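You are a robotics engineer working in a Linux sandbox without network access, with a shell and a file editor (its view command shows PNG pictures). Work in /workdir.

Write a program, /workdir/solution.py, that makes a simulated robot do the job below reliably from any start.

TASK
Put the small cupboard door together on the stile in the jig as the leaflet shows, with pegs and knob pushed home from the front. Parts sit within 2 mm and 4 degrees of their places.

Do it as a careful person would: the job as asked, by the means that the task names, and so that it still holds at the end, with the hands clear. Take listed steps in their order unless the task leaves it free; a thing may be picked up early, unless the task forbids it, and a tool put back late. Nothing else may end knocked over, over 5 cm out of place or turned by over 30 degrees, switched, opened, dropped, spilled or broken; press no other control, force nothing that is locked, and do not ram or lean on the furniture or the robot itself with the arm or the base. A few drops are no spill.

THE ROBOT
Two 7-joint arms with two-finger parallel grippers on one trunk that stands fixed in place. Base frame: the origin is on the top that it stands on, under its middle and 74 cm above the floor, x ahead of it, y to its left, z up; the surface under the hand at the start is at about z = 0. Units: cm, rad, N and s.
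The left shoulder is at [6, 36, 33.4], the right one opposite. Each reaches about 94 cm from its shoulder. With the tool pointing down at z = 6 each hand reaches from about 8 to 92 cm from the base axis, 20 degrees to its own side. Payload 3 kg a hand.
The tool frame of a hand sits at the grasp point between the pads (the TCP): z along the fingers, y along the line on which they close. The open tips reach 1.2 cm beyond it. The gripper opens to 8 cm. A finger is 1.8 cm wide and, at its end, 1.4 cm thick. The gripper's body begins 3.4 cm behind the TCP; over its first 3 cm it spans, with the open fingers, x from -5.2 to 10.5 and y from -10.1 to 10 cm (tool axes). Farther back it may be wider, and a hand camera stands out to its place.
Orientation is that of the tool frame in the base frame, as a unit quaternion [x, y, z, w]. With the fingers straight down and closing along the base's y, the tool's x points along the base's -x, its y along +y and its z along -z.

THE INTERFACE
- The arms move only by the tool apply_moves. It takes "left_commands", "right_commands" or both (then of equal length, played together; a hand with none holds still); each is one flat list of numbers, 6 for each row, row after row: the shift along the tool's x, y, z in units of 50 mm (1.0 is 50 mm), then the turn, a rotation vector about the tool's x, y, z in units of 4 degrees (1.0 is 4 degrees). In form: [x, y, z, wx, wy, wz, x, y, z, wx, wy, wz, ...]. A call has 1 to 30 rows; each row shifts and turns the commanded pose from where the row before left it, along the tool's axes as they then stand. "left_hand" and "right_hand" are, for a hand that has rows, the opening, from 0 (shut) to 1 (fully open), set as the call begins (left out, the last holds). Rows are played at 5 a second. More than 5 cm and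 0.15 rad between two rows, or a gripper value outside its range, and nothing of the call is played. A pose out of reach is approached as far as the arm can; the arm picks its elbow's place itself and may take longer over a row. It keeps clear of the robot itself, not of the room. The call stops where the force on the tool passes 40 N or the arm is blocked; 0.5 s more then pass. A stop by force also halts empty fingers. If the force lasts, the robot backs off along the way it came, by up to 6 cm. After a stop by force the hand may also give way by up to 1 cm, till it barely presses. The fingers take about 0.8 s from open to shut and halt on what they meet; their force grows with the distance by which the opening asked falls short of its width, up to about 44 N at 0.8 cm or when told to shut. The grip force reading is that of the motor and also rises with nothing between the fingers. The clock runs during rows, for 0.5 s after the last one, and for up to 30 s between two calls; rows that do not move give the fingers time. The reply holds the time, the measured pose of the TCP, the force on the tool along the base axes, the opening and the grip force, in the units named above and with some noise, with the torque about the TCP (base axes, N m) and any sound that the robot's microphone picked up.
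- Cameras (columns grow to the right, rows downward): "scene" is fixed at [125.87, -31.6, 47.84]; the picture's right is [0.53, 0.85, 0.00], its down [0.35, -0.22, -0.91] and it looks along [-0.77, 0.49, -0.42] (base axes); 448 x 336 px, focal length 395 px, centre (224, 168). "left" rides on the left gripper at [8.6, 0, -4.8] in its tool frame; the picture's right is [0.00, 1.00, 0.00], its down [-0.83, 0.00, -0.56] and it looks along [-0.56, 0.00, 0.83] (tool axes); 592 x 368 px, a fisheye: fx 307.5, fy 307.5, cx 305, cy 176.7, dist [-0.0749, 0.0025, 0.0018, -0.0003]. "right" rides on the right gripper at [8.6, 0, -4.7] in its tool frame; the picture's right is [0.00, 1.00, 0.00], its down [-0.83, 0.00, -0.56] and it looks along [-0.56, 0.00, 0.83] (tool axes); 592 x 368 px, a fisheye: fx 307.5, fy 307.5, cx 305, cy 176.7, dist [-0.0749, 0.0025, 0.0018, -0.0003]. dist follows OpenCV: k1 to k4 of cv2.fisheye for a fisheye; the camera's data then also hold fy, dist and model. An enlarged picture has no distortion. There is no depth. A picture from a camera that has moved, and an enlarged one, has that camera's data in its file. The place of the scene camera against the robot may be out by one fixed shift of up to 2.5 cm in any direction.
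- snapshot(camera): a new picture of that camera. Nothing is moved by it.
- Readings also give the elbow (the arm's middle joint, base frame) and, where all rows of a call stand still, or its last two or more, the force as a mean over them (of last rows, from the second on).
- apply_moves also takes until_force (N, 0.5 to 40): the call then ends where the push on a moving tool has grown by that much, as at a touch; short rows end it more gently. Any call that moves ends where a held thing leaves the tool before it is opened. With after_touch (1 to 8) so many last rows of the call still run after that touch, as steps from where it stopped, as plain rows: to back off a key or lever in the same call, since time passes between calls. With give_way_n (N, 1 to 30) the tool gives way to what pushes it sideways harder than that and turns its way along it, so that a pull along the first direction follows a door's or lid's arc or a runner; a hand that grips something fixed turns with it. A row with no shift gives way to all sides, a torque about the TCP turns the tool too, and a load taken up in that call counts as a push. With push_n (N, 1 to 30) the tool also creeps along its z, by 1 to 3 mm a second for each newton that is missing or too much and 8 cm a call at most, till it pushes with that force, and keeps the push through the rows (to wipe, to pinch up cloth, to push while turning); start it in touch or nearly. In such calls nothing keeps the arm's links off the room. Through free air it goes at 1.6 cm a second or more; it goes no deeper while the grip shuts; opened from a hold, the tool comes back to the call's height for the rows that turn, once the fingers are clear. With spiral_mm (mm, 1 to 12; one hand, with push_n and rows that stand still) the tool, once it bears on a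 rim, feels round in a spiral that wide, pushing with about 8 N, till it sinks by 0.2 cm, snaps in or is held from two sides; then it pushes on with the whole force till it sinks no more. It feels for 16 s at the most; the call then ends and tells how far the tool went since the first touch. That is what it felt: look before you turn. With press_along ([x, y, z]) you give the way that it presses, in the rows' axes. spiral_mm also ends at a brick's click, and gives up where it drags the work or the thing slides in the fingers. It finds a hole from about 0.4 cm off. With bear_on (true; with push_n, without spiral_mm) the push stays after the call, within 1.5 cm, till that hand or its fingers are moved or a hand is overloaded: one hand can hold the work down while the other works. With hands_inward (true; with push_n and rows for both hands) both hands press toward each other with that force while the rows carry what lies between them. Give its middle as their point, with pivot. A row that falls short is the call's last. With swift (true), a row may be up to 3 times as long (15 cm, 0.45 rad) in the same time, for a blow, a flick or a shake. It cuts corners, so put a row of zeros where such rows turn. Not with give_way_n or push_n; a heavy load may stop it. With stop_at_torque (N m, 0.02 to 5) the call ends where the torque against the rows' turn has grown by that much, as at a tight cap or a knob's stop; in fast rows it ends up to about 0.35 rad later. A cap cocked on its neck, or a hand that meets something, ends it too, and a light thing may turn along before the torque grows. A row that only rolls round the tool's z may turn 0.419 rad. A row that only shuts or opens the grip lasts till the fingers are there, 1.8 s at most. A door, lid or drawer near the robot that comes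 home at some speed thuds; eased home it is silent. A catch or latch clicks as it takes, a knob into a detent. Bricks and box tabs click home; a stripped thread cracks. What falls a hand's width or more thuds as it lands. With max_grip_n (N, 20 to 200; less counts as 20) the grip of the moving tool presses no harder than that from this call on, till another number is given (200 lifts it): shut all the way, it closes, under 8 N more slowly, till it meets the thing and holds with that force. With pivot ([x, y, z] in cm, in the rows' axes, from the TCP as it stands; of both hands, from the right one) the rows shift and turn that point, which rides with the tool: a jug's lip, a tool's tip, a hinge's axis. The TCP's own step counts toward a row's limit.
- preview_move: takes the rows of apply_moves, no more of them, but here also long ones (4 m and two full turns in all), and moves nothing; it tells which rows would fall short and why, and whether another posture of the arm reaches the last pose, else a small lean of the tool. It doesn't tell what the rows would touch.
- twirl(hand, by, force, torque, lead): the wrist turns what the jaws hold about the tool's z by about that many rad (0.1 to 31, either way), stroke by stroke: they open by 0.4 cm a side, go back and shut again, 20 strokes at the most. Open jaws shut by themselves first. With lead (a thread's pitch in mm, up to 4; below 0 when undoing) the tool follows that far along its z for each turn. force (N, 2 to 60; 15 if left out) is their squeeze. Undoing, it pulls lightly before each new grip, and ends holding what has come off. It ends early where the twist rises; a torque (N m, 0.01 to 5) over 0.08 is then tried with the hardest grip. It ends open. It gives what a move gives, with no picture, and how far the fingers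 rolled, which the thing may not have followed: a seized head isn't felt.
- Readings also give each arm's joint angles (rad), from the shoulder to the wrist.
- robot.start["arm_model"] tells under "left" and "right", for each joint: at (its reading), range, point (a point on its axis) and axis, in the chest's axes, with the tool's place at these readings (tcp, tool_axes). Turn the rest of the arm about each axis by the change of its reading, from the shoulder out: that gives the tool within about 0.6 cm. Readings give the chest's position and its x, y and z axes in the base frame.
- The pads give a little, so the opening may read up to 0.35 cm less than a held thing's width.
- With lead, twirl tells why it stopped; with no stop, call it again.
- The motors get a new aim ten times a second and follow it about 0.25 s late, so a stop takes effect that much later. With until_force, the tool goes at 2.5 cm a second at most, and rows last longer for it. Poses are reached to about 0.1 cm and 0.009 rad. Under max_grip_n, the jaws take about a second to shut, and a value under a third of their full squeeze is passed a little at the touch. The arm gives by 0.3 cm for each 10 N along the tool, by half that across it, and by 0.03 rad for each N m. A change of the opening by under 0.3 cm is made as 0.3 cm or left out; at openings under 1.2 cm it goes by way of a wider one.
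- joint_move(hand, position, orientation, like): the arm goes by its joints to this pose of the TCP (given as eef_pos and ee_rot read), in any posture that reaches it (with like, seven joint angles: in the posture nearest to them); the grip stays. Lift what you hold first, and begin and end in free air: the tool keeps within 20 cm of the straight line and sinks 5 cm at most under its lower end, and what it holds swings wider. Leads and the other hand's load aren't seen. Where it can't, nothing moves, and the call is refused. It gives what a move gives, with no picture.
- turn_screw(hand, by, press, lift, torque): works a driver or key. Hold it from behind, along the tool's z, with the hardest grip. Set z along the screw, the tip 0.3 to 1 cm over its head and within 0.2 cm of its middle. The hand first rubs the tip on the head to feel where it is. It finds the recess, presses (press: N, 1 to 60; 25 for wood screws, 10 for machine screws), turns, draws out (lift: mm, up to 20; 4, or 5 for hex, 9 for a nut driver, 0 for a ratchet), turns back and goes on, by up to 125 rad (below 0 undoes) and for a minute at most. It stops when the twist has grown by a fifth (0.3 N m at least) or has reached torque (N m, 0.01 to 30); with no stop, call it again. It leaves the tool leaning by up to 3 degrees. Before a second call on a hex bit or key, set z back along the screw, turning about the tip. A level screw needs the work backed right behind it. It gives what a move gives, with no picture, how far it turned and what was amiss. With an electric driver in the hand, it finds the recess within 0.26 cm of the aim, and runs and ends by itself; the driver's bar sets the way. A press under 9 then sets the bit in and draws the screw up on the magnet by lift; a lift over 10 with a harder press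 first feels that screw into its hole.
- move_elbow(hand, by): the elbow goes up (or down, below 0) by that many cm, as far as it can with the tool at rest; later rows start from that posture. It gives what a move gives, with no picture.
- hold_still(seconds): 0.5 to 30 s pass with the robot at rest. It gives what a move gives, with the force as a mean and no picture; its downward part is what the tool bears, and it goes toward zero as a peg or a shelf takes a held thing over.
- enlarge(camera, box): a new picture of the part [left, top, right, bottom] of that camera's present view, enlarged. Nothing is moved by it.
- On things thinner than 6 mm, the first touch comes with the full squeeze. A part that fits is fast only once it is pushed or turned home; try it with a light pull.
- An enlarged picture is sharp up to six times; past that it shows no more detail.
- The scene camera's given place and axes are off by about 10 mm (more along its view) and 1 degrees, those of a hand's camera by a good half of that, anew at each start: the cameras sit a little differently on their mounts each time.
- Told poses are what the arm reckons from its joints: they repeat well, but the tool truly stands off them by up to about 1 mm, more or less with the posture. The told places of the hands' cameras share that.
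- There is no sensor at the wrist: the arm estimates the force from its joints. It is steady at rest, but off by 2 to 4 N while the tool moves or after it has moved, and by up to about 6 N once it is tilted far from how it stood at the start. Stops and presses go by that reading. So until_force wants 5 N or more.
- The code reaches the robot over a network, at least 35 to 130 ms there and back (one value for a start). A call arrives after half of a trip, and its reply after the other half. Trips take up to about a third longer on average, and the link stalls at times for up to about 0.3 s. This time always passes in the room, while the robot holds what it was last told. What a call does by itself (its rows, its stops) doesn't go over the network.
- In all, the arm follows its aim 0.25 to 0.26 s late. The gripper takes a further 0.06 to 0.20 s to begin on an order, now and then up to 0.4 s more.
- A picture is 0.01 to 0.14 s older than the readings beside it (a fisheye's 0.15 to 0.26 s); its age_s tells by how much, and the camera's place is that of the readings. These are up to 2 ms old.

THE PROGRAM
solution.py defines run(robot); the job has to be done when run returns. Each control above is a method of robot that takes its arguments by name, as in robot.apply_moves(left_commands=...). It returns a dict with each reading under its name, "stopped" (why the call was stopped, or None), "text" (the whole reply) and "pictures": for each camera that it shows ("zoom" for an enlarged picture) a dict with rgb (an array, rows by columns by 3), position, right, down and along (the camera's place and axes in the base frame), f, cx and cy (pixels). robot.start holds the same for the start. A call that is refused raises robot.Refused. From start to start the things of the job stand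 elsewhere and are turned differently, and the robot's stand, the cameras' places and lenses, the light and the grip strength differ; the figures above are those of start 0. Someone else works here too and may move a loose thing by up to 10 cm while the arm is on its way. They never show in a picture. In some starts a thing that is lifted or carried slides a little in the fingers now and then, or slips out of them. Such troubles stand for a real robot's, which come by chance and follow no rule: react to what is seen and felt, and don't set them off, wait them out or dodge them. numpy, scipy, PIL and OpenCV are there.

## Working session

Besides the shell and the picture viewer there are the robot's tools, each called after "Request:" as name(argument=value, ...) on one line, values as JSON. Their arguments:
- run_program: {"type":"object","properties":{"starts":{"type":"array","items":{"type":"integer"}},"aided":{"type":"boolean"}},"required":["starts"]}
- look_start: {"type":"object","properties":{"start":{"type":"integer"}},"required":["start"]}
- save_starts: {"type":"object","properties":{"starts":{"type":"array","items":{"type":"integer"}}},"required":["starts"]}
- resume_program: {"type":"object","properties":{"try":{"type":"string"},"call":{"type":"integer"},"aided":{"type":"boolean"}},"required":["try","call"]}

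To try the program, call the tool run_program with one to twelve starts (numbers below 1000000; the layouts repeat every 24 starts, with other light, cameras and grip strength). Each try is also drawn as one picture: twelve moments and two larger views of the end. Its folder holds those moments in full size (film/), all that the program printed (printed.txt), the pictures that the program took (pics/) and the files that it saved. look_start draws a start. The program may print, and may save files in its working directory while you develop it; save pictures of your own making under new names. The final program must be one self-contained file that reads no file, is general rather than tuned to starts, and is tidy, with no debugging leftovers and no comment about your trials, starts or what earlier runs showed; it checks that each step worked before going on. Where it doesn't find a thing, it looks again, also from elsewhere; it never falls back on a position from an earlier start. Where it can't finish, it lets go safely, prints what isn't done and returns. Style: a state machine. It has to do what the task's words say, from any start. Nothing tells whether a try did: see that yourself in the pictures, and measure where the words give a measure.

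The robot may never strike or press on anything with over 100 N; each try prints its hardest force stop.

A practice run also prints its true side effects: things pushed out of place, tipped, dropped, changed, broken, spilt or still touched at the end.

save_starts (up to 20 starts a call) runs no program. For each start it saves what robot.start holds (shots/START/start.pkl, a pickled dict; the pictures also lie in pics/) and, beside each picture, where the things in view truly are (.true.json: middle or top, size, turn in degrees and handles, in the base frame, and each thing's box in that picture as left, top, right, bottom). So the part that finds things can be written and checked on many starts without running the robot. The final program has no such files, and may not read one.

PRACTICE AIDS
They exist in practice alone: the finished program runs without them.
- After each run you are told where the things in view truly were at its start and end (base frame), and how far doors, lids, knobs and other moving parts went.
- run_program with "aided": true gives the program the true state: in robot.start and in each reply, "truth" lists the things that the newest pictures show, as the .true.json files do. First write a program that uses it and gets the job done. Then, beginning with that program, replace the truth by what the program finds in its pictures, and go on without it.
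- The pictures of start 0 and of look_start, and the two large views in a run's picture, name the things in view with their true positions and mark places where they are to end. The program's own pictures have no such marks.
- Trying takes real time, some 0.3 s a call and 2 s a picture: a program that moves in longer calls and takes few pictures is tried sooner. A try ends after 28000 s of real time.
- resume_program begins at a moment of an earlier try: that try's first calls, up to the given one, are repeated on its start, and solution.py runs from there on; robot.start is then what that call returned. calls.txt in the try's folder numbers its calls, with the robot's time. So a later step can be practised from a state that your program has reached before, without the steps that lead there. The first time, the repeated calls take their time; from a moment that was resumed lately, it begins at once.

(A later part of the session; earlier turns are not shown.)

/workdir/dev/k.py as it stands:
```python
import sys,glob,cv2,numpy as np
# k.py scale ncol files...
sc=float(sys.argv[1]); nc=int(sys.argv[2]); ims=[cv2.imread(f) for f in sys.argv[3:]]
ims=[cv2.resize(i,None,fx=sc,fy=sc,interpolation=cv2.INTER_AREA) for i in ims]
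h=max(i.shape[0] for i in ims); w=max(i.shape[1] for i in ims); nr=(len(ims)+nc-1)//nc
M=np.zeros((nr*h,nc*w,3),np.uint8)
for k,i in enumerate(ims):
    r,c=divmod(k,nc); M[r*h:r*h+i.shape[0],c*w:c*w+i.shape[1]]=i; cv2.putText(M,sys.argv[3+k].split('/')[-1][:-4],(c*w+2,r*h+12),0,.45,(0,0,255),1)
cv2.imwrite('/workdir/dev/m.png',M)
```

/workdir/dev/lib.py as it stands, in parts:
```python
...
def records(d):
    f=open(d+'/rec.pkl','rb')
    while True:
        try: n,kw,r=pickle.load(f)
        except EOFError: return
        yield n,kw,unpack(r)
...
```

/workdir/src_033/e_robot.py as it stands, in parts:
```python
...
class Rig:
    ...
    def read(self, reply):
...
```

```bash
cd /workdir; grep -v "track\|align\|seek\|groove" runs/034_start75/log.txt | cut -c1-190 | head -90
```

```text
[0 t0] --- SURVEY
[30 t48] scene 0.46 0.68 0.44 0.85
[30 t48] [ 0.482 -0.252  0.045  0.005 -0.014  0.01 ] [-0.218  0.064  0.635 -0.001  0.007  0.004] [-0.821  1.396  0.022 -0.013  0.004 -0.012] 0.03 0.04 0.03 0.05 0.02 0.02 0.02 0.03 0.0 0.0
[30 t48] board board:0.89/1957 hinge:0.95/1971 stile:0.97/1745 panel:0.80/305 panel:0.79/306
[30 t48] find rail 0.86
[30 t48] found rail [-5.6   13.84   2.425  1.237 -1.182 -1.202]
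[30 t48] find weak rail 0.8
[30 t48] found rail [-29.963  -2.511   2.42    1.568   0.14    0.137]
[30 t48] find weak rail 0.8
[30 t48] found rail [-27.109   2.627   8.327  -0.002  -0.001   0.982]
[31 t48] --- SORT
[55 t124] lead 2.0
[56 t124] --- SLIDE
[56 t124] ===== slide left [-5.606 13.82   2.423 -1.196 -1.23   1.229] [-17.606  13.82    2.431  -1.196  -1.23    1.229]
[66 t160] aim? left [-0.008  0.063 -0.24  -0.003  0.001 -0.   ]
[66 t160] pressing [-0.5  1.2  5.5]
[67 t161] slid [1.1 0.2 3.1]
[72 t163] --- SLIDE
[72 t163] ===== slide left [-5.743 13.791  2.454 -1.192 -1.232  1.229] [-17.743  14.791   2.462  -1.401  -0.839   0.836]
[80 t188] aim? left [-0.002  0.014 -0.25  -0.     0.     0.   ]
[80 t188] pressing [-2.1  0.1  3.9]
[81 t190]    [apply_moves stopped] stopped in row 5 (left hand): the force on the tool passed its limit at 40 N (the rea
[81 t190] slid [ 0.2 -0.4  0.3]
[86 t192] ===== lay rail right 1.4 True x [-0.5    0.866 -0.   ] z [-0. -0. -1.] at [-15.5    -3.732   3.1  ]
[95 t216] --- SEARCH
[121 t260] find rail 0.91
[121 t260] found rail [-31.007  -5.361   2.419   1.569   0.119   0.119]
[122 t260] --- SORT
[130 t281] lead 2.0
[131 t281] --- SLIDE
[131 t281] ===== slide left [-5.921 13.831  2.425 -1.191 -1.23   1.212] [-19.921  14.831   2.434  -1.191  -1.23    1.212]
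[139 t306] aim? left [-0.     0.014 -0.25   0.    -0.     0.   ]
[139 t306] pressing [-0.7  0.8  4.3]
[140 t307]    [apply_moves stopped] stopped in row 2 (left hand): the force on the tool passed its limit at 40 N (the rea
[140 t307] slid [-0.5  0.1  0.2]
[145 t310] --- SLIDE
[145 t310] ===== slide left [-5.927 13.792  2.45  -1.197 -1.224  1.22 ] [-19.927  14.792   2.46   -1.197  -1.224   1.22 ]
[153 t335] aim? left [ 0.014  0.001 -0.25   0.002  0.001 -0.   ]
[153 t335] pressing [-1.9 -2.5  3.6]
[154 t337] slid [-0.3  0.6  4.9]
[159 t340] --- SLIDE
[159 t340] ===== slide left [-6.74  13.838  2.449 -1.195 -1.226  1.223] [-20.74   14.838   2.459  -1.195  -1.226   1.223]
[167 t364] aim? left [-0.001  0.028 -0.25  -0.     0.     0.   ]
[167 t364] pressing [-1.2  1.8  6.2]
[168 t365]    [apply_moves stopped] stopped in row 3 (left hand): the force on the tool passed its limit at 40 N (the rea
[168 t365] slid [0.8 0.  0.7]
[173 t368] --- SLIDE
[173 t368] ===== slide left [-6.757 13.837  2.451 -1.196 -1.226  1.223] [-20.757  14.837   2.461  -1.196  -1.226   1.223]
[181 t393] aim? left [-0.001  0.042 -0.25   0.    -0.    -0.   ]
[181 t393] pressing [0.1 2.9 5.3]
[182 t394] slid [0.9 0.2 3.7]
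[187 t397] ===== middle rail left 0.8 True x [-0. -1.  0.] z [-0. -0. -1.] at [-0.004  5.014 15.923]
[196 t416] shut 3.14 3.2 [-1.2 -0.1  0.9] 38.1
[204 t432] helper [-9.815 17.116  1.831]
[207 t432] measure rail 0.77 door 0.95 hand [-0.076  0.01   0.043 -0.001  0.007 -0.003] 0
[211 t436] measure rail 0.78 door 0.95 hand [-0.054  0.016  0.049 -0.001  0.005 -0.007] 3
[213 t441] pushed 10 left 0.031 [-1.061  1.337  0.614] [-0.022  0.002  0.   ]
[216 t441] measure rail 0.84 door 0.95 hand [-0.025  0.031 -0.001 -0.002  0.002 -0.007] 0
[216 t441] entered 0.06 0.01 0.005
[227 t458] out middle rail -0.023 0.88 0.82 0.65 0.58 0.54 0.47 0.45 0.4
[228 t458] ===== end rail right 3.4 True x [-0.    -0.707 -0.707] z [ 0.     0.707 -0.707] at [ 9.996  4.313 15.923]
[238 t481] shut 3.14 3.2 [-2.   0.7  1. ] 38.1
[247 t503] helper [ 24.075 -24.029   2.958]
[250 t503] measure rail 0.95 door 0.92 hand [-0.094 -0.055  0.051  0.     0.009  0.001] 0
[254 t506] measure rail 0.93 door 0.92 hand [-0.063 -0.06   0.084  0.002  0.005  0.003] 3
[256 t511] pushed 10 left 0.03 [0.636 0.918 1.101] [ 0.035 -0.076 -0.   ]
[259 t511] measure rail 0.95 door 0.94 hand [-0.049 -0.063  0.1    0.004  0.007  0.004] 0
[259 t511] entered 0.01 0.03 0.002
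[268 t522] out end rail -0.012 0.92 0.81 0.63 0.65 0.63 0.56 0.52 0.43
[269 t522] !!! trouble in CHOOSE no hand can get at the rail
[269 t522] --- RECOVER
[274 t532] !!! trouble in CHOOSE no hand can get at the rail
[274 t532] --- RECOVER
[276 t534] !!! trouble in CHOOSE no hand can get at the rail
[276 t534] --- RECOVER
[278 t536] !!! trouble in CHOOSE no hand can get at the rail
[278 t536] --- RECOVER
[280 t539] !!! trouble in CHOOSE no hand can get at the rail
[280 t539] --- RECOVER
[282 t541] !!! trouble in CHOOSE no hand can get at the rail
[282 t541] --- RECOVER
[284 t543] !!! trouble in CHOOSE no hand can get at the rail
[284 t543] --- RECOVER
[286 t546] !!! trouble in CHOOSE no hand can get at the rail
[286 t546] --- RECOVER
[288 t548] !!! trouble in CHOOSE no hand can get at the rail
[288 t548] --- RECOVER
[290 t550] !!! trouble in CHOOSE no hand can get at the rail
[290 t550] --- RECOVER
[292 t552] !!! trouble in CHOOSE no hand can get at the rail
```

```bash
cd /workdir; cut -c1-200 runs/034_start77/log.txt | head -90
```

```text
[0 t0] --- SURVEY
[30 t49] scene 0.37 0.42 0.36 0.41 0.41 0.38 0.4 0.39 0.63 0.37 0.38 0.86
[30 t49] [-0.565  0.247 -0.253  0.01  -0.007 -0.005] [ 0.401 -0.596  0.154  0.004  0.004 -0.005] [ 0.283  1.573  0.199 -0.015  0.003 -0.003] 0.03 0.04 0.01 0.07 0.03 0.04 0.04 0.04 0.0 0.0
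[30 t49] board board:0.83/1952 hinge:0.91/1833 stile:0.97/1565 panel:0.85/282 panel:0.91/277
[30 t49] find rail 0.88
[30 t49] found rail [-14.951  14.765   2.449   1.355   0.959   0.992]
[30 t49] find rail 0.86
[30 t49] found rail [-2.797 12.519  2.45   1.462  0.7    0.748]
[30 t49] find rail 0.9
[30 t49] found rail [-24.076  -0.977   5.024   1.569   0.123   0.127]
[31 t49] track 0.91 0.91 [ 0.  0. -0.]
[31 t49] --- SORT
[34 t72] seek rail 0.93 [ 0.143  0.127 -0.092  0.006 -0.01  -0.008]
[34 t72] groove -1 0.01 0.9 20
[37 t77] seek rail 0.91 [-0.208 -0.128  0.005  0.011 -0.022  0.012]
[37 t77] groove 1 0.6 0.56 20
[40 t83] seek rail 0.93 [ 0.208  0.049 -0.076  0.003 -0.027 -0.002]
[40 t83] groove -1 1.21 0.69 18
[45 t94] seek rail 0.95 [-0.283 -0.048  0.056 -0.001 -0.013 -0.002]
[45 t94] groove 1 0.01 0.65 20
[50 t105] seek rail 0.88 [ 0.068  0.041 -0.126  0.006  0.002 -0.004]
[50 t105] groove -1 0.78 0.92 20
[53 t112] seek rail 0.85 [-0.096  0.121  0.049 -0.013 -0.009 -0.001]
[53 t112] groove 1 0.75 0.91 20
[53 t112] lead 2.0
[54 t112] track 0.85 0.85 [0. 0. 0.]
[54 t112] --- SLIDE
[54 t112] ===== slide left [-2.817 12.505  2.458 -0.822  1.668 -1.662] [13.183 13.505  2.489 -1.267  1.109 -1.101]
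[61 t140]   align 0.98 0.97>0.97 [0.011 0.105 0.013] 
[61 t140] seek rail 0.85 [-0.008  0.022 -0.022 -0.002  0.    -0.   ]
[64 t146] aim? left [ 0.068  0.012 -0.241  0.002  0.     0.   ]
[64 t146] pressing [0.2 0.5 3. ]
[66 t153] slid [ 1.8 -1.4  3. ]
[70 t155]   align 0.96 0.90>0.90 [-0.036  0.066  0.079] 
[70 t155] seek rail 0.86 [ 0.309  0.255 -0.031  0.022 -0.011 -0.013]
[71 t155] track 0.88 0.85 [-0.007  0.001  0.   ]
[71 t155] ===== middle rail right 1.8 True x [ 0.001 -0.503 -0.864] z [-0.     0.864 -0.503] at [-0.016  4.569 14.14 ]
[78 t176]   align 0.93 0.91>0.91 [ 0.032 -0.08  -0.031] 
[78 t176] seek rail 0.93 [-0.006 -0.003  0.002 -0.002 -0.005  0.001]
[81 t181] shut 3.17 3.2 [-0.2  2.7  1.9] 21.3
[88 t196] helper [ 31.333 -18.142   7.748]
[91 t196]   align 0.97 0.97>0.97 [ 0.024 -0.149  0.05 ] helper 0.82>0.84 [ 0.232 -0.009  0.131]
[91 t196] seek rail 0.82 0.81 0.82 0.82 [ 0.003 -0.005 -0.053  0.006  0.001  0.007]
[91 t196] measure rail 0.95 door 0.97 hand [-0.018 -0.04   0.058  0.001  0.002  0.002] 0
[95 t200] measure rail 0.95 door 0.92 hand [-0.033 -0.048  0.085 -0.003  0.002  0.   ] 3
[97 t205] pushed 10 left -0.009 [ 3.454  2.304 10.81 ] [ 0.017 -0.04   0.   ]
[100 t205]   align 0.96 0.82>0.82 [ 0.001 -0.15   0.004] helper 0.85>0.85 [0.041 0.03  0.087]
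[100 t205] seek rail 0.82 [ 0.008  0.025 -0.131  0.005 -0.006  0.006]
[100 t205] measure rail 0.93 door 0.95 hand [-0.064 -0.039  0.045  0.002 -0.002  0.004] 0
[100 t205] entered 0.06 0.04 0.007
[104 t212] track 0.85 0.85 [-0.006 -0.001  0.   ]
[110 t220]   align 0.96 0.95>0.95 [ 0.021 -0.105  0.021] 
[110 t220] out middle rail -0.01 0.9 0.77 0.67 0.65 0.64 0.58 0.54 0.49
[111 t220] track 0.86 0.85 [-0.003 -0.006  0.   ]
[111 t220] ===== end rail left 4.4 True x [-0.001  0.503  0.864] z [-0.     0.864 -0.503] at [ 9.987  4.312 10.146]
[120 t241]   align 0.94 0.94>0.94 [0.002 0.036 0.043] 
[120 t241] seek rail 0.9 [ 0.002 -0.003 -0.009  0.002 -0.004  0.   ]
[122 t246] !!! trouble in TAKE the hand met something on its way to the rail
[122 t246] --- RECOVER
[130 t260] track 0.89 0.85 [-0.011 -0.016 -0.   ]
[130 t260] ===== end rail left 6.3 True x [-0.001  0.503  0.864] z [-0.     0.864 -0.503] at [ 9.987  4.312 10.146]
[136 t275]   align 0.95 0.99>0.99 [0.029 0.051 0.036] 
[136 t275] seek rail 0.14 0.12 0.18 0.2 [ 1.011  1.248 -0.333  0.017 -0.035  0.007]
[137 t275] track 0.83 0.85 [-0.014 -0.011 -0.   ]
[137 t275] --- SEARCH
[163 t321] missing rail 0.36 345
[163 t321] find weak rail 0.72
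[163 t321] found rail [-8.291 10.415  2.72   1.047 -1.426 -1.408]
[163 t321] find weak rail 0.62
[193 t399] scene 0.71 0.41 0.39 0.44 0.39 0.37 0.39 0.44 0.52 0.35 0.36 0.71 0.32 0.33 0.36 0.48 0.71 0.41 0.42 0.39 0.31 0.36 0.39 0.38 0.32 0.3 0.36 0.57 0.34 0.4 0.38 0.59 0.34 0.38 0.35 0.36 0.32 
[193 t399] [-0.65   0.127 -0.245  0.008 -0.005 -0.006] [ 0.278 -0.561  0.141  0.006  0.006 -0.004] [ 0.41   1.756  0.02  -0.014  0.002 -0.002] 0.01 0.04 0.04 0.06 0.06 0.02 0.03 0.04 0.0 0.0
[193 t399] board board:0.86/2000 hinge:0.60/1731 stile:0.95/1655 panel:0.85/251 panel:0.92/203 rail:0.24/1220
[193 t399] !!! trouble in SEARCH a rail is not to be found
[193 t399] --- RECOVER
[194 t427] --- SURVEY
[224 t476] scene 0.7 0.38 0.35 0.43 0.42 0.32 0.42 0.39 0.5 0.35 0.35 0.7 0.35 0.31 0.38 0.5 0.7 0.41 0.42 0.36 0.32 0.34 0.38 0.35 0.32 0.3 0.37 0.36 0.33 0.4 0.33 0.55 0.34 0.4 0.3 0.37 0.32 0.21 0.
[224 t476] [-0.652  0.153 -0.221  0.009 -0.006 -0.006] [ 0.212 -0.542  0.141  0.008  0.007 -0.005] [ 0.374  1.686 -0.059 -0.014  0.002 -0.003] 0.03 0.05 0.05 0.03 0.04 0.03 0.04 0.04 0.0 0.0
[224 t476] board board:0.86/2000 hinge:0.63/1701 stile:0.93/1630 panel:0.82/292 panel:0.87/214 rail:0.26/1229
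[224 t476] find rail 0.84
[224 t476] found rail [13.05  12.978  2.374  1.288 -1.107 -1.136]
[225 t476] track 0.88 0.88 [-0.  0.  0.]
[225 t476] --- SORT
[229 t511] seek rail 0.95 [-0.079  0.056 -0.042  0.026 -0.052  0.005]
[229 t511] groove -1 0.58 0.6 20
[235 t523] seek rail 0.93 [ 0.295  0.152 -0.101 -0.015  0.007  0.006]
[235 t523] groove 1 0.02 0.54 8
[240 t534] seek rail 0.93 [-0.068  0.017 -0.043  0.023 -0.029  0.005]
[240 t534] groove -1 0.03 0.67 20
[244 t542] seek rail 0.93 [-0.055  0.057  0.013 -0.01   0.013 -0.004]
[244 t542] groove 1 0.7 0.89 12
```

```bash
cd /workdir; cat dev/t37.py dev/tr.py; python3 dev/t37.py 034_start77 118 131 2>&1 | cut -c1-330; ls runs/034_start77/k runs/034_start77/film | head -60
```

```text
exec(open('/workdir/dev/lib.py').read())
d='/workdir/runs/'+sys.argv[1]; a,b=int(sys.argv[2]),int(sys.argv[3])
for n,(name,kw,r) in enumerate(records(d)):
    if a<=n<=b and name!='enlarge':
        h='left' if 'left_commands' in kw or kw.get('hand')=='left' else 'right'
        print(n,name,{k:(len(v)//6 if 'commands' in k else np.round(v,2) if k!='hand' else v) for k,v in kw.items() if k not in('like','orientation')})
        if isinstance(r,str): print('   ',r); continue
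        print('    t',r['time'],h,r[h+'_eef_pos'],'F',r[h+'_wrist_force'],'gap',r[h+'_finger_gap'],r[h+'_gripper_force'],'q',np.round(r[h+'_joint angles'],2),(r['stopped'] or '')[:400])
    if n>b: break
import pickle,sys
# usage: tr.py run name from to : changes of the true pose of things with that name
d,name,a,b=sys.argv[1],sys.argv[2],int(sys.argv[3]),int(sys.argv[4])
import numpy as np
f=open(f'/workdir/runs/{d}/rec.pkl','rb'); n=-1; seen=set(); B=None
c,s=np.cos(np.radians(135)),np.sin(np.radians(135)); R=np.array([[c,s,0],[-s,c,0],[0,0,1]])
while n<b:
    try: nm,kw,r=pickle.load(f)
    except EOFError: break
    n+=1
    if not isinstance(r,str) and r.get('truth'):
        for t in r['truth']:
            if t['name']=='door board': B=np.array(t['centre'][:2]+[0])
        for t in r['truth']:
            if name in t['name']:
                k=(tuple(t['centre']),t['yaw'],t['tilt'])
                if k not in seen and n>=a: print(n,t['name'],np.round(R@(np.array(t['centre'])-B),2),t['yaw'],t['tilt'])
                seen.add(k)
118 hold_still {'seconds': np.float64(0.7)}
    t 241.4 right [38.99, -48.63, 46.01] F [-0.7, 1.6, 0.0] gap 4.07 0.0 q [-0.37 -0.65  0.    2.35 -0.    1.44 -0.36] 
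121 apply_moves {'left_commands': 3}
    t 243.6 left [47.29, -20.89, 6.28] F [0.8, -2.8, 0.6] gap 5.38 0.1 q [ 1.06  0.78 -0.03  1.81  1.02  0.06 -1.06] 
122 apply_moves {'until_force': np.int64(9), 'left_commands': 7}
    t 245.8 left [47.9, -22.2, 3.84] F [0.5, -1.1, -2.4] gap 5.38 0.1 q [ 1.08  0.86 -0.05  1.72  0.99  0.08 -1.01] stopped in row 7 (left hand): the force on the tool changed by as much as was asked; the commanded pose now lies on the row's line, as far along as the tool got
123 hold_still {'seconds': np.float64(1.0)}
    t 247.3 right [39.0, -48.61, 46.01] F [-0.2, 2.1, -0.2] gap 4.07 0.1 q [-0.37 -0.65  0.    2.35 -0.    1.44 -0.36] 
124 apply_moves {'left_hand': np.float64(0.78), 'left_commands': 1}
    t 248.3 left [47.92, -22.19, 3.85] F [1.9, -2.9, 1.5] gap 6.28 0.0 q [ 1.08  0.86 -0.05  1.72  0.99  0.08 -1.01] 
125 apply_moves {'until_force': np.int64(15), 'left_commands': 5}
    t 251.7 left [46.43, -19.09, 9.84] F [1.2, -3.4, -0.4] gap 6.28 0.0 q [ 1.09  0.65 -0.07  1.93  0.97  0.08 -1.  ] 
126 joint_move {'hand': 'left', 'position': array([ 45.03, -16.47,  15.  ])}
    t 253.4 left [45.03, -16.47, 14.97] F [1.3, -2.0, 0.5] gap 6.28 0.1 q [ 1.14  0.48 -0.13  2.08  0.92  0.11 -0.94] 
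127 joint_move {'hand': 'left', 'position': array([37.23,  1.06, 48.  ])}
    t 255.8 left [37.23, 1.12, 48.02] F [0.2, -2.0, -0.4] gap 6.28 0.0 q [ 0.62 -0.55  0.14  2.37  0.35  0.9  -0.17] 
128 joint_move {'hand': 'left', 'position': array([39.01, 48.58, 46.  ])}
    t 258.3 left [39.0, 48.61, 45.96] F [0.0, -1.9, -1.1] gap 6.28 0.1 q [-0.37 -0.65  0.01  2.35  0.    1.44 -0.37] 
129 hold_still {'seconds': np.float64(0.7)}
    t 259.6 right [38.99, -48.62, 46.01] F [-0.3, 2.1, -0.1] gap 4.07 0.0 q [-0.37 -0.65  0.    2.35 -0.    1.44 -0.36] 
131 apply_moves {'left_hand': np.float64(0.68), 'left_commands': 1}
    t 267.8 left [39.0, 48.61, 45.95] F [0.3, -1.9, -1.2] gap 5.38 0.1 q [-0.37 -0.65  0.    2.35  0.    1.44 -0.37] 
runs/034_start77/film:
00_0s.png
01_40s.png
02_88s.png
03_139s.png
04_209s.png
05_299s.png
06_394s.png
07_561s.png
08_776s.png
09_965s.png
10_1132s.png
11_1294s.png

runs/034_start77/k:
0034_side.jpg
0034_side.pkl
0037_side.jpg
0037_side.pkl
0040_side.jpg
0040_side.pkl
0045_side.jpg
0045_side.pkl
0050_side.jpg
0050_side.pkl
0053_side.jpg
0053_side.pkl
0061_refit.jpg
0061_refit.pkl
0070_refit.jpg
0070_refit.pkl
0078_refit.jpg
0078_refit.pkl
0091_measure.jpg
0091_measure.pkl
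0095_measure.jpg
0095_measure.pkl
0100_measure.jpg
0100_measure.pkl
0110_verify.jpg
0110_verify.pkl
0120_refit.jpg
0120_refit.pkl
0136_refit.jpg
0136_refit.pkl
0163_search.jpg
0163_search.pkl
0229_side.jpg
0229_side.pkl
0235_side.jpg
0235_side.pkl
0240_side.jpg
0240_side.pkl
0244_side.jpg
0244_side.pkl
0250_verify.jpg
0250_verify.pkl
0277_search.jpg
0277_search.pkl
```

View /workdir/runs/034_start77/film.png

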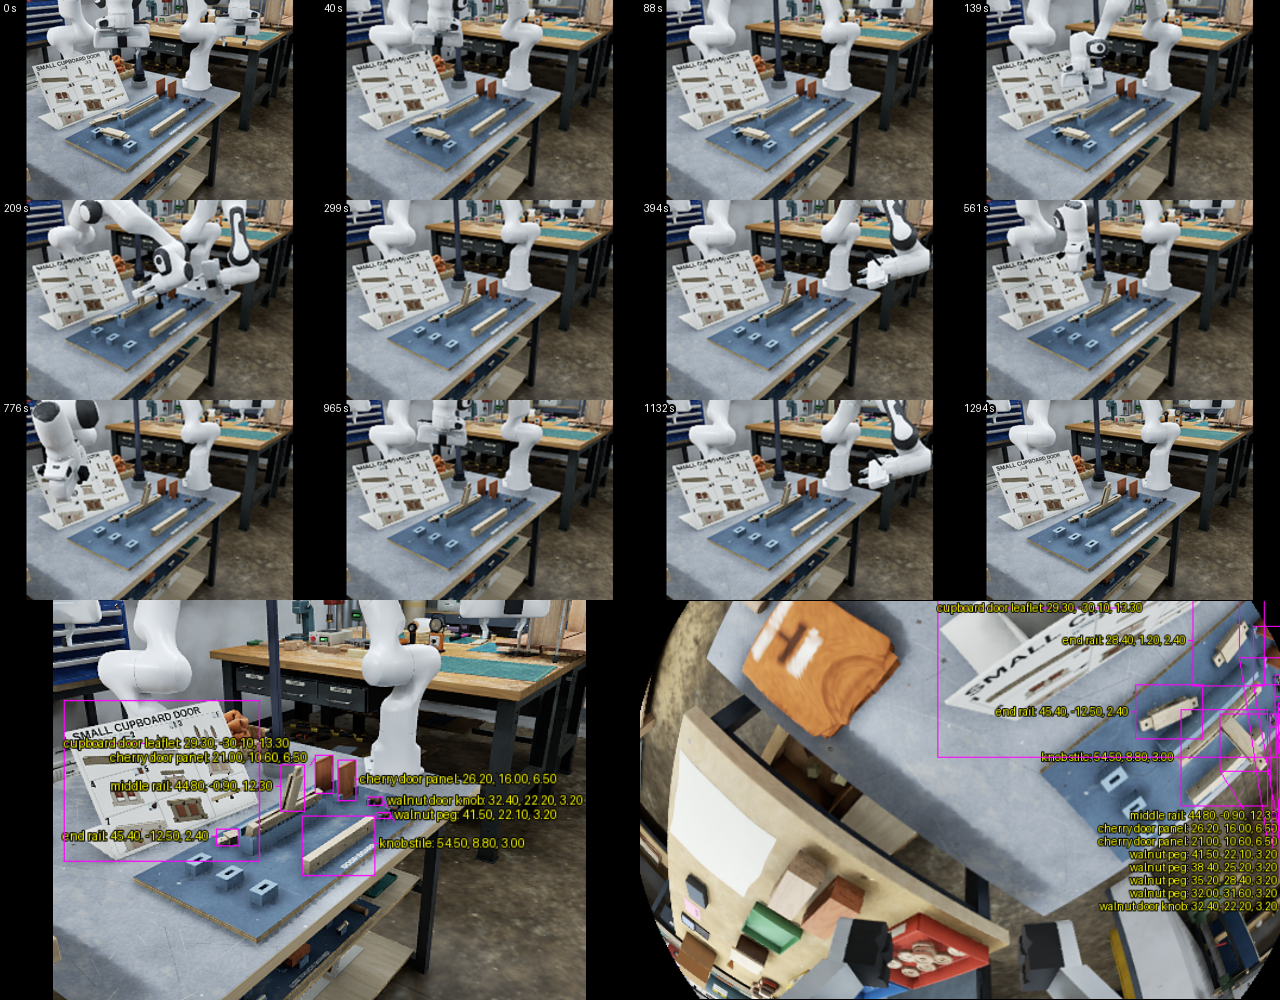

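```bash
cd /workdir; python3 dev/tr.py 034_start77 "" 100 170 | grep -v "peg\|knob\|panel" | head -30; python3 dev/t37.py 034_start77 111 118 2>&1 | cut -c1-250; python3 dev/t37.py 034_start77 131 136 2>&1 | cut -c1-250; python3 dev/k.py 0.6 1 runs/034_start77/k/0120_refit.jpg runs/034_start77/k/0136_refit.jpg
```

```text
101 middle rail [ 0.07  4.88 12.2 ] 135.0 180
102 middle rail [-0.    4.95 12.1 ] 135.0 180
121 end rail [-8.49 10.47  2.4 ] -152.0 90
122 end rail [-8.77 10.47  2.4 ] -152.0 90
125 end rail [-8.7  10.54  2.4 ] -152.0 90
138 end rail [13.08 12.94  2.4 ] 52.0 90
138 middle rail [-0.    2.83 12.3 ] 135.0 162
138 end rail [-8.63 10.61  2.4 ] -152.0 90
138 hinge stile [0.07 4.74 6.4 ] 135.0 16
138 door board [0.  0.  3.6] 135.0 0
112 apply_moves {'left_hand': np.float64(0.68), 'left_commands': 1}
    t 229.1 left [38.97, 48.61, 46.02] F [0.4, -1.7, -1.8] gap 5.38 0.0 q [-0.37 -0.65  0.    2.35  0.    1.44 -0.37] 
113 joint_move {'hand': 'right', 'position': array([ 46.27, -18.8 ,  39.28])}
    t 232.0 right [46.31, -18.8, 39.3] F [0.3, 1.1, 0.7] gap 4.07 0.0 q [ 0.39 -0.13  0.03  2.01 -0.04  1.64 -1.23] 
114 joint_move {'hand': 'right', 'position': array([ 38.99, -48.62,  46.  ])}
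    t 233.9 right [38.96, -48.65, 46.01] F [-0.8, 1.1, -0.1] gap 4.07 0.1 q [-0.37 -0.65  0.    2.35  0.    1.44 -0.36] 
115 hold_still {'seconds': np.float64(0.7)}
    t 235.2 right [38.99, -48.62, 46.01] F [-0.7, 1.1, 0.1] gap 4.07 0.1 q [-0.37 -0.65  0.    2.35 -0.    1.44 -0.36] 
116 joint_move {'hand': 'left', 'position': array([ 43.32, -12.89,  23.3 ])}
    t 238.5 left [43.38, -12.93, 23.27] F [1.7, -0.8, 1.1] gap 5.38 0.1 q [ 0.99  0.2  -0.02  2.26  0.76  0.21 -0.7 ] 
117 joint_move {'hand': 'left', 'position': array([ 46.52, -19.31,   9.27])}
    t 240.1 left [46.56, -19.35, 9.27] F [0.9, -1.1, -1.3] gap 5.38 0.1 q [ 1.08  0.67 -0.06  1.9   1.02  0.09 -1.05] 
118 hold_still {'seconds': np.float64(0.7)}
    t 241.4 right [38.99, -48.63, 46.01] F [-0.7, 1.6, 0.0] gap 4.07 0.0 q [-0.37 -0.65  0.    2.35 -0.    1.44 -0.36] 
131 apply_moves {'left_hand': np.float64(0.68), 'left_commands': 1}
    t 267.8 left [39.0, 48.61, 45.95] F [0.3, -1.9, -1.2] gap 5.38 0.1 q [-0.37 -0.65  0.    2.35  0.    1.44 -0.37] 
132 joint_move {'hand': 'left', 'position': array([37.76, -9.49, 40.76])}
    t 271.8 left [37.76, -9.52, 40.76] F [-1.0, -1.8, -0.6] gap 5.38 0.0 q [ 1.01 -0.25 -0.06  2.34  0.22  0.54 -0.21] 
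133 joint_move {'hand': 'left', 'position': array([ 46.47, -19.31,   9.25])}
    t 274.1 left [46.46, -19.33, 9.21] F [0.7, -0.7, -0.1] gap 5.38 0.1 q [ 1.08  0.67 -0.05  1.91  1.    0.08 -1.03] 
134 hold_still {'seconds': np.float64(0.7)}
    t 275.4 right [39.0, -48.62, 46.01] F [0.3, 1.7, 0.2] gap 4.07 0.0 q [-0.37 -0.65  0.    2.35 -0.    1.44 -0.36] 
```

View /workdir/dev/m.png

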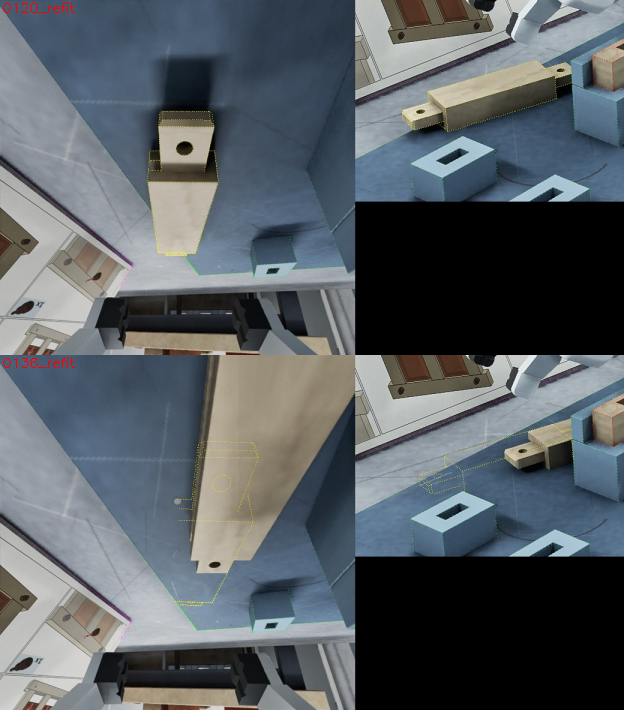

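```bash
cd /workdir; python3 dev/t37.py 034_start77 135 143 2>&1 | cut -c1-250; python3 - <<'EOF'
exec(open('/workdir/dev/lib.py').read())
for n,(name,kw,r) in enumerate(records('/workdir/runs/034_start77')):
    if 133<=n<=140 and not isinstance(r,str):
        print(n,name,kw.get('camera'),kw.get('like') and np.round(kw['like'],2),[(t['name'],t['centre'],t['tilt']) for t in r.get('truth') or [] if 'rail' in t['name'] or 'hinge' in t['name']])
        if n==138: print(r['text'][:1500])
    if n>140: break
EOF
ls runs/034_start77/ck | head -20
```

```text
138 joint_move {'hand': 'left', 'position': array([54.28, 31.48, 31.41])}
    t 280.1 left [54.33, 31.4, 31.42] F [0.5, -0.7, -0.5] gap 5.38 0.1 q [ 0.1  -0.23 -0.07  2.43  0.35  0.82 -0.69] 
139 joint_move {'hand': 'left', 'position': array([39.01, 48.58, 46.  ])}
    t 281.7 left [39.03, 48.58, 45.94] F [0.4, -0.2, -0.8] gap 5.38 0.1 q [-0.37 -0.65  0.    2.36  0.    1.44 -0.37] 
140 hold_still {'seconds': np.float64(0.7)}
    t 283.0 right [38.99, -48.64, 46.0] F [-0.4, 1.3, 1.3] gap 4.07 0.0 q [-0.37 -0.65  0.    2.35 -0.    1.44 -0.36] 
141 joint_move {'hand': 'right', 'position': array([ 47.31, -30.38,  24.2 ])}
    t 285.6 right [47.26, -30.45, 24.26] F [-0.5, -0.9, -0.8] gap 4.07 0.1 q [-0.05 -0.13  0.09  2.44  0.28  1.11 -0.78] 
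142 hold_still {'seconds': np.float64(0.7)}
    t 286.9 right [47.26, -30.45, 24.25] F [-0.4, -0.9, -0.8] gap 4.07 0.1 q [-0.05 -0.13  0.09  2.44  0.28  1.11 -0.78] 
133 joint_move None [ 1.11  0.67 -0.08  1.9   1.05  0.08 -1.07] [('end rail', [28.7, 0.4, 2.4], 90), ('middle rail', [43.5, -3.2, 12.1], 180), ('end rail', [45.7, -13.3, 2.4], 90), ('hinge stile', [43.5, -3.2, 6.0], 0)]
134 hold_still None None [('end rail', [28.7, 0.4, 2.4], 90), ('middle rail', [43.5, -3.2, 12.1], 180), ('end rail', [45.7, -13.3, 2.4], 90), ('hinge stile', [43.5, -3.2, 6.0], 0)]
135 enlarge left None [('end rail', [28.7, 0.4, 2.4], 90), ('middle rail', [43.5, -3.2, 12.1], 180), ('end rail', [45.7, -13.3, 2.4], 90), ('hinge stile', [43.5, -3.2, 6.0], 0)]
136 enlarge scene None [('end rail', [28.7, 0.4, 2.4], 90), ('middle rail', [43.5, -3.2, 12.1], 180), ('end rail', [45.7, -13.3, 2.4], 90), ('hinge stile', [43.5, -3.2, 6.0], 0)]
137 enlarge scene None [('end rail', [28.7, 0.4, 2.4], 90), ('middle rail', [43.5, -3.2, 12.1], 180), ('end rail', [45.7, -13.3, 2.4], 90), ('hinge stile', [43.5, -3.2, 6.0], 0)]
138 joint_move None [ 0.07 -0.23 -0.05  2.43  0.36  0.82 -0.69] [('end rail', [28.4, 1.2, 2.4], 90), ('middle rail', [44.8, -0.9, 12.3], 162), ('end rail', [45.4, -12.5, 2.4], 90), ('hinge stile', [43.4, -2.2, 6.4], 16)]
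time: 280.1
left_eef_pos: [54.33, 31.4, 31.42]
left_ee_rot: [0.239, 0.958, -0.116, 0.105]
left_wrist_force: [0.5, -0.7, -0.5]
left_ft_torque: [0.1, 0.01, -0.01]
left_finger_gap: 5.38
left_gripper_force: 0.1
left_joint angles: [0.096, -0.232, -0.07, 2.426, 0.353, 0.819, -0.686]
left_elbow: [6.82, 36.51, 65.99]
right_eef_pos: [38.99, -48.62, 46.01]
right_ee_rot: [0.0, 1.0, -0.002, -0.001]
right_wrist_force: [0.5, 1.3, 0.6]
right_ft_torque: [-0.05, 0.11, 0.02]
right_finger_gap: 4.07
right_gripper_force: 0.0
right_joint angles: [-0.368, -0.653, 0.003, 2.353, -0.002, 1.44, -0.365]
right_elbow: [-5.8, -31.42, 63.5]
chest position: [-0.0, -0.01, 33.42]
chest axes: [[1.0, 0.0, 0.0], [0.0, 1.0, 0.0], [0.0, 0.0, 1.0]]
139 joint_move None [-0.37 -0.65  0.    2.35  0.    1.44 -0.37] [('end rail', [28.4, 1.2, 2.4], 90), ('middle rail', [44.8, -0.9, 12.3], 162), ('end rail', [45.4, -12.5, 2.4], 90)]
140 hold_still None None [('end rail', [28.4, 1.2, 2.4], 90), ('middle rail', [44.8, -0.9, 12.3], 162), ('end rail', [45.4, -12.5, 2.4], 90)]
0030.pkl
0053.pkl
0070.pkl
0110.pkl
0129.pkl
0136.pkl
0194.pkl
0224.pkl
0244.pkl
0253.pkl
0308.pkl
0339.pkl
0370.pkl
0401.pkl
0432.pkl
0463.pkl
0494.pkl
0525.pkl
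0556.pkl
0587.pkl
```

```bash
cd /workdir; sed -n 1,110p src/b_shapes.py; grep -n "unseen" src/*.py
```

```text
# ----------------------------------------------------------------------------
# Shapes: boxes (for hiding and for clearance) and edges (for fitting)
# ----------------------------------------------------------------------------
class Boxes:
    """A set of oriented boxes."""

    def __init__(self, poses=(), halves=()):
        self.poses = np.array(poses, float).reshape(-1, 4, 4)
        self.halves = np.array(halves, float).reshape(-1, 3)

    @staticmethod
    def span(x, y, z):
        low, high = np.sort(np.array([x, y, z], float), axis=1).T
        return Boxes([shift(*(low + high) / 2)], [(high - low) / 2])

    def __add__(self, other):
        return Boxes(np.concatenate([self.poses, other.poses]), np.concatenate([self.halves, other.halves]))

    def __len__(self):
        return len(self.halves)

    def at(self, m):
        return Boxes(m @ self.poses, self.halves)

    def grown(self, by):
        return Boxes(self.poses, np.maximum(self.halves + by, 0.01))

    def only(self, which):
        return Boxes(self.poses[which], self.halves[which])

    def local(self, points):
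        """The points in each box's frame: (boxes, points, 3)."""
        return (points[None] - self.poses[:, None, :3, 3]) @ self.poses[:, :3, :3]

    def distances(self, points):
        """Signed distance of each point from each box: (boxes, points)."""
        d = np.abs(self.local(points)) - self.halves[:, None]
        return norm(np.maximum(d, 0), axis=2) + np.minimum(d.max(axis=2), 0)

    def hide(self, eye, points):
        """Which of the points lie behind a box, seen from the eye."""
        hidden = np.zeros(len(points), bool)
        for m, half in zip(self.poses, self.halves):
            start = (eye - m[:3, 3]) @ m[:3, :3]
            way = (points - eye) @ m[:3, :3]
            way[np.abs(way) < 1e-9] = 1e-9
            middle, width = -start / way, half / np.abs(way)
            enter, leave = (middle - width).max(axis=1), (middle + width).min(axis=1)
            hidden |= (enter < leave) & (enter < 1) & (leave > 0)
        return hidden

    def gaps(self, places, others):
        """For each place of this set, a lower bound of its distance from the other boxes."""
        if len(places) > 200:
            return np.concatenate([self.gaps(some, others) for some in np.array_split(places, len(places) // 100)])
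        mine = places[:, None] @ self.poses[None]
        best = np.full(len(places), 5.0)
        if not len(others) or not len(self) or not len(places):
            return best
        near = others.distances(mine[..., :3, 3].reshape(-1, 3)).reshape(len(others), len(places), -1)
        o, n, k = np.nonzero(near - norm(self.halves, axis=1) < 3)
        back = others.poses[o, :3, :3].transpose(0, 2, 1)
        rot = back @ mine[n, k, :3, :3]
        t = np.einsum("nab,nb->na", back, mine[n, k, :3, 3] - others.poses[o, :3, 3])
        a, b, size = others.halves[o], self.halves[k], np.abs(rot)
        gap = np.maximum((np.abs(t) - a - np.einsum("nab,nb->na", size, b)).max(axis=1),
                         (np.abs(np.einsum("nab,na->nb", rot, t)) - b
                          - np.einsum("nab,na->nb", size, a)).max(axis=1))
        for i, j in itertools.product(range(3), range(3)):
            i1, i2, j1, j2 = (i + 1) % 3, (i + 2) % 3, (j + 1) % 3, (j + 2) % 3
            length = np.hypot(rot[:, i1, j], rot[:, i2, j])
            across = (np.abs(t[:, i2] * rot[:, i1, j] - t[:, i1] * rot[:, i2, j])
                      - a[:, i1] * size[:, i2, j] - a[:, i2] * size[:, i1, j]
                      - b[:, j1] * size[:, i, j2] - b[:, j2] * size[:, i, j1])
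            gap = np.where(length > 0.05, np.maximum(gap, across / np.maximum(length, 0.05)), gap)
        np.minimum.at(best, n, gap)
        return best


class Shape:
    """The boxes that fill a thing, and its edges.

    An edge is its two ends, the normals of its two faces and, where the thing stands out
    by its colour, the way toward the warmer side.
    """

    def __init__(self):
        self.boxes = Boxes()
        self.edges = np.zeros((0, 5, 3))
        self.smooth = np.zeros(0, bool)

    def edge(self, a, b, one, two, smooth=False, warm=(0, 0, 0)):
        self.edges = np.concatenate([self.edges, [[a, b, unit(one), unit(two), unit(warm)]]])
        self.smooth = np.append(self.smooth, smooth)

    def place(self, m):
        self.boxes = self.boxes.at(m)
        self.edges = self.edges @ m[:3, :3].T
        self.edges[:, :2] += m[:3, 3]

    def block(self, x, y, z, skip=None, tone=0, solid=True):
        """A box with its twelve edges, less those round the face whose normal is skip."""
        box = Boxes.span(x, y, z)
        if solid:
            self.boxes += box
        middle, half = box.poses[0, :3, 3], box.halves[0]
        for k, s, t in itertools.product(range(3), (-1, 1), (-1, 1)):
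            along, one, two = np.eye(3)[k], s * np.eye(3)[(k + 1) % 3], t * np.eye(3)[(k + 2) % 3]
src/e_robot.py:69:        self.bodies, self.unseen = [], Boxes()
src/e_robot.py:90:        return self.room + self.unseen + boxes_of([b for b in self.bodies if body not in b.lineage()])
src/i_bench.py:104:        rig.unseen = Boxes.span((-45, 38), both(24), (0, 16)).at(self.board.pose)
src/i_bench.py:106:            rig.unseen += Boxes.span(both(35), (17, 55), (0, 27)).at(self.board.pose)
src/i_bench.py:121:        rig.unseen = Boxes()
src/i_bench.py:262:        rig.unseen = sum(swept, Boxes()).grown(1.0)
src/i_bench.py:264:        rig.unseen = Boxes()
src/j_job.py:34:                self.trouble, self.rig.unseen = trouble, Boxes()
src/j_job.py:57:            self.rig.unseen = Boxes.span(both(10, cover.middle[0]), both(10, cover.middle[1]), (0, cover.bottom))
```

```bash
cd /workdir; python3 - <<'EOF'
exec(open('/workdir/dev/lib.py').read())
for n,(name,kw,r) in enumerate(records('/workdir/runs/034_start75')):
    if n in (65,66,67,68,80,81,140,154,168,182) and not isinstance(r,str):
        print(n,name,{k:(np.round(np.reshape(v,(-1,6))[0],3),len(v)//6) if 'commands' in k else v for k,v in kw.items()})
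        print('   ',r['time'],r['left_eef_pos'],r['left_ee_rot'],r['left_wrist_force'],r['left_ft_torque'],r['left_joint angles'],r['left_finger_gap'],r['left_gripper_force']); print('   ',r['stopped'])
    if n>182: break
EOF
python3 dev/tr.py 034_start75 "end rail" 55 190; python3 dev/k.py 0.6 1 runs/034_start75/k/006*_refit.jpg runs/034_start75/k/007*_refit.jpg
```

```text
65 apply_moves {'until_force': 5, 'left_commands': (array([-0.   ,  0.   ,  0.037, -0.   , -0.   ,  0.   ]), 8)}
    158.6 [41.32, -6.37, 4.59] [0.918, 0.397, 0.001, -0.002] [0.4, 0.4, 1.2] [-0.1, -0.1, 0.02] [0.874, 0.518, 0.002, 2.19, -0.009, 0.435, -1.442] 3.58 0.0
    stopped in row 8 (left hand): the force on the tool changed by as much as was asked; the commanded pose now lies on the row's line, as far along as the tool got
66 apply_moves {'left_commands': (array([ 0.001,  0.009,  0.025,  0.014,  0.003, -0.024]), 2)}
    159.6 [41.36, -6.42, 4.58] [0.918, 0.397, 0.002, -0.001] [-0.5, 1.2, 5.5] [-0.12, -0.13, -0.01] [0.874, 0.52, 0.002, 2.19, -0.009, 0.433, -1.442] 3.55 0.1
    None
67 apply_moves {'until_force': 16, 'left_commands': (array([-0.003,  0.1  ,  0.001,  0.   , -0.001,  0.   ]), 24)}
    160.7 [41.68, -6.73, 4.6] [0.918, 0.397, 0.002, -0.001] [1.1, 0.2, 3.1] [-0.01, 0.01, 0.08] [0.873, 0.529, 0.003, 2.173, -0.01, 0.442, -1.442] 3.56 0.1
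    stopped in row 2 (left hand): the force on the tool changed by as much as was asked; the commanded pose now lies on the row's line, as far along as the tool got
68 apply_moves {'left_commands': (array([ 0.001, -0.   , -0.176, -0.019,  0.008, -0.   ]), 2)}
    161.7 [41.65, -6.67, 6.14] [0.918, 0.397, 0.001, -0.002] [0.0, -0.3, -1.4] [-0.04, -0.13, -0.06] [0.869, 0.49, 0.005, 2.182, -0.012, 0.473, -1.44] 3.58 0.2
    None
80 apply_moves {'left_commands': (array([ 0.002,  0.005,  0.025,  0.012, -0.045, -0.006]), 2)}
    188.5 [41.38, -6.39, 4.59] [0.918, 0.397, -0.002, 0.001] [-2.1, 0.1, 3.9] [0.05, -0.17, 0.16] [0.84, 0.52, 0.031, 2.19, -0.03, 0.431, -1.431] 3.58 0.3
    None
81 apply_moves {'until_force': 16, 'left_commands': (array([-0.011,  0.096,  0.001,  0.003, -0.002,  0.301]), 25)}
    190.0 [42.29, -7.47, 4.6] [0.93, 0.366, 0.0, 0.0] [0.2, -0.4, 0.3] [-0.01, 0.04, 0.06] [0.827, 0.546, 0.044, 2.138, -0.051, 0.459, -1.482] 3.56 0.1
    stopped in row 5 (left hand): the force on the tool passed its limit at 40 N (the readings are from after the stop); the commanded pose is now the measured one
140 apply_moves {'until_force': 16, 'left_commands': (array([-0.009,  0.096,  0.001,  0.002, -0.007,  0.001]), 29)}
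    307.4 [41.61, -6.65, 4.59] [0.92, 0.392, 0.0, 0.0] [-0.5, 0.1, 0.2] [0.0, -0.28, 0.12] [0.737, 0.531, 0.126, 2.175, -0.15, 0.443, -1.354] 3.58 0.0
    stopped in row 2 (left hand): the force on the tool passed its limit at 40 N (the readings are from after the stop); the commanded pose is now the measured one
154 apply_moves {'until_force': 16, 'left_commands': (array([-0.009,  0.097,  0.001,  0.001, -0.002,  0.001]), 29)}
    336.6 [43.0, -8.05, 4.6] [0.92, 0.392, 0.0, 0.0] [-0.3, 0.6, 4.9] [-0.11, -0.15, 0.01] [0.74, 0.569, 0.122, 2.101, -0.145, 0.478, -1.363] 3.58 0.0
    stopped in row 6 (left hand): the force on the tool changed by as much as was asked; the commanded pose now lies on the row's line, as far along as the tool got
168 apply_moves {'until_force': 16, 'left_commands': (array([-0.009,  0.097,  0.001,  0.001, -0.002,  0.001]), 29)}
    365.4 [42.46, -7.56, 4.61] [0.92, 0.392, 0.0, 0.0] [0.8, 0.0, 0.7] [0.03, -0.01, 0.09] [0.829, 0.55, 0.042, 2.131, -0.051, 0.461, -1.426] 3.58 0.0
    stopped in row 3 (left hand): the force on the tool passed its limit at 40 N (the readings are from after the stop); the commanded pose is now the measured one
182 apply_moves {'until_force': 16, 'left_commands': (array([-0.009,  0.097,  0.001,  0.001, -0.002,  0.001]), 29)}
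    394.5 [43.15, -8.45, 4.61] [0.92, 0.392, 0.0, 0.0] [0.9, 0.2, 3.7] [-0.1, 0.04, 0.02] [0.801, 0.572, 0.068, 2.089, -0.08, 0.483, -1.405] 3.56 0.1
    stopped in row 5 (left hand): the force on the tool changed by as much as was asked; the commanded pose now lies on the row's line, as far along as the tool got
67 end rail [-5.73 13.79  2.4 ] -133.0 90
81 end rail [-5.87 13.79  2.4 ] -134.0 90
91 end rail [-30.97  -5.37   2.4 ] -36.0 90
154 end rail [-6.72 13.79  2.4 ] -134.0 90
182 end rail [-7.21 13.86  2.4 ] -134.0 90
```

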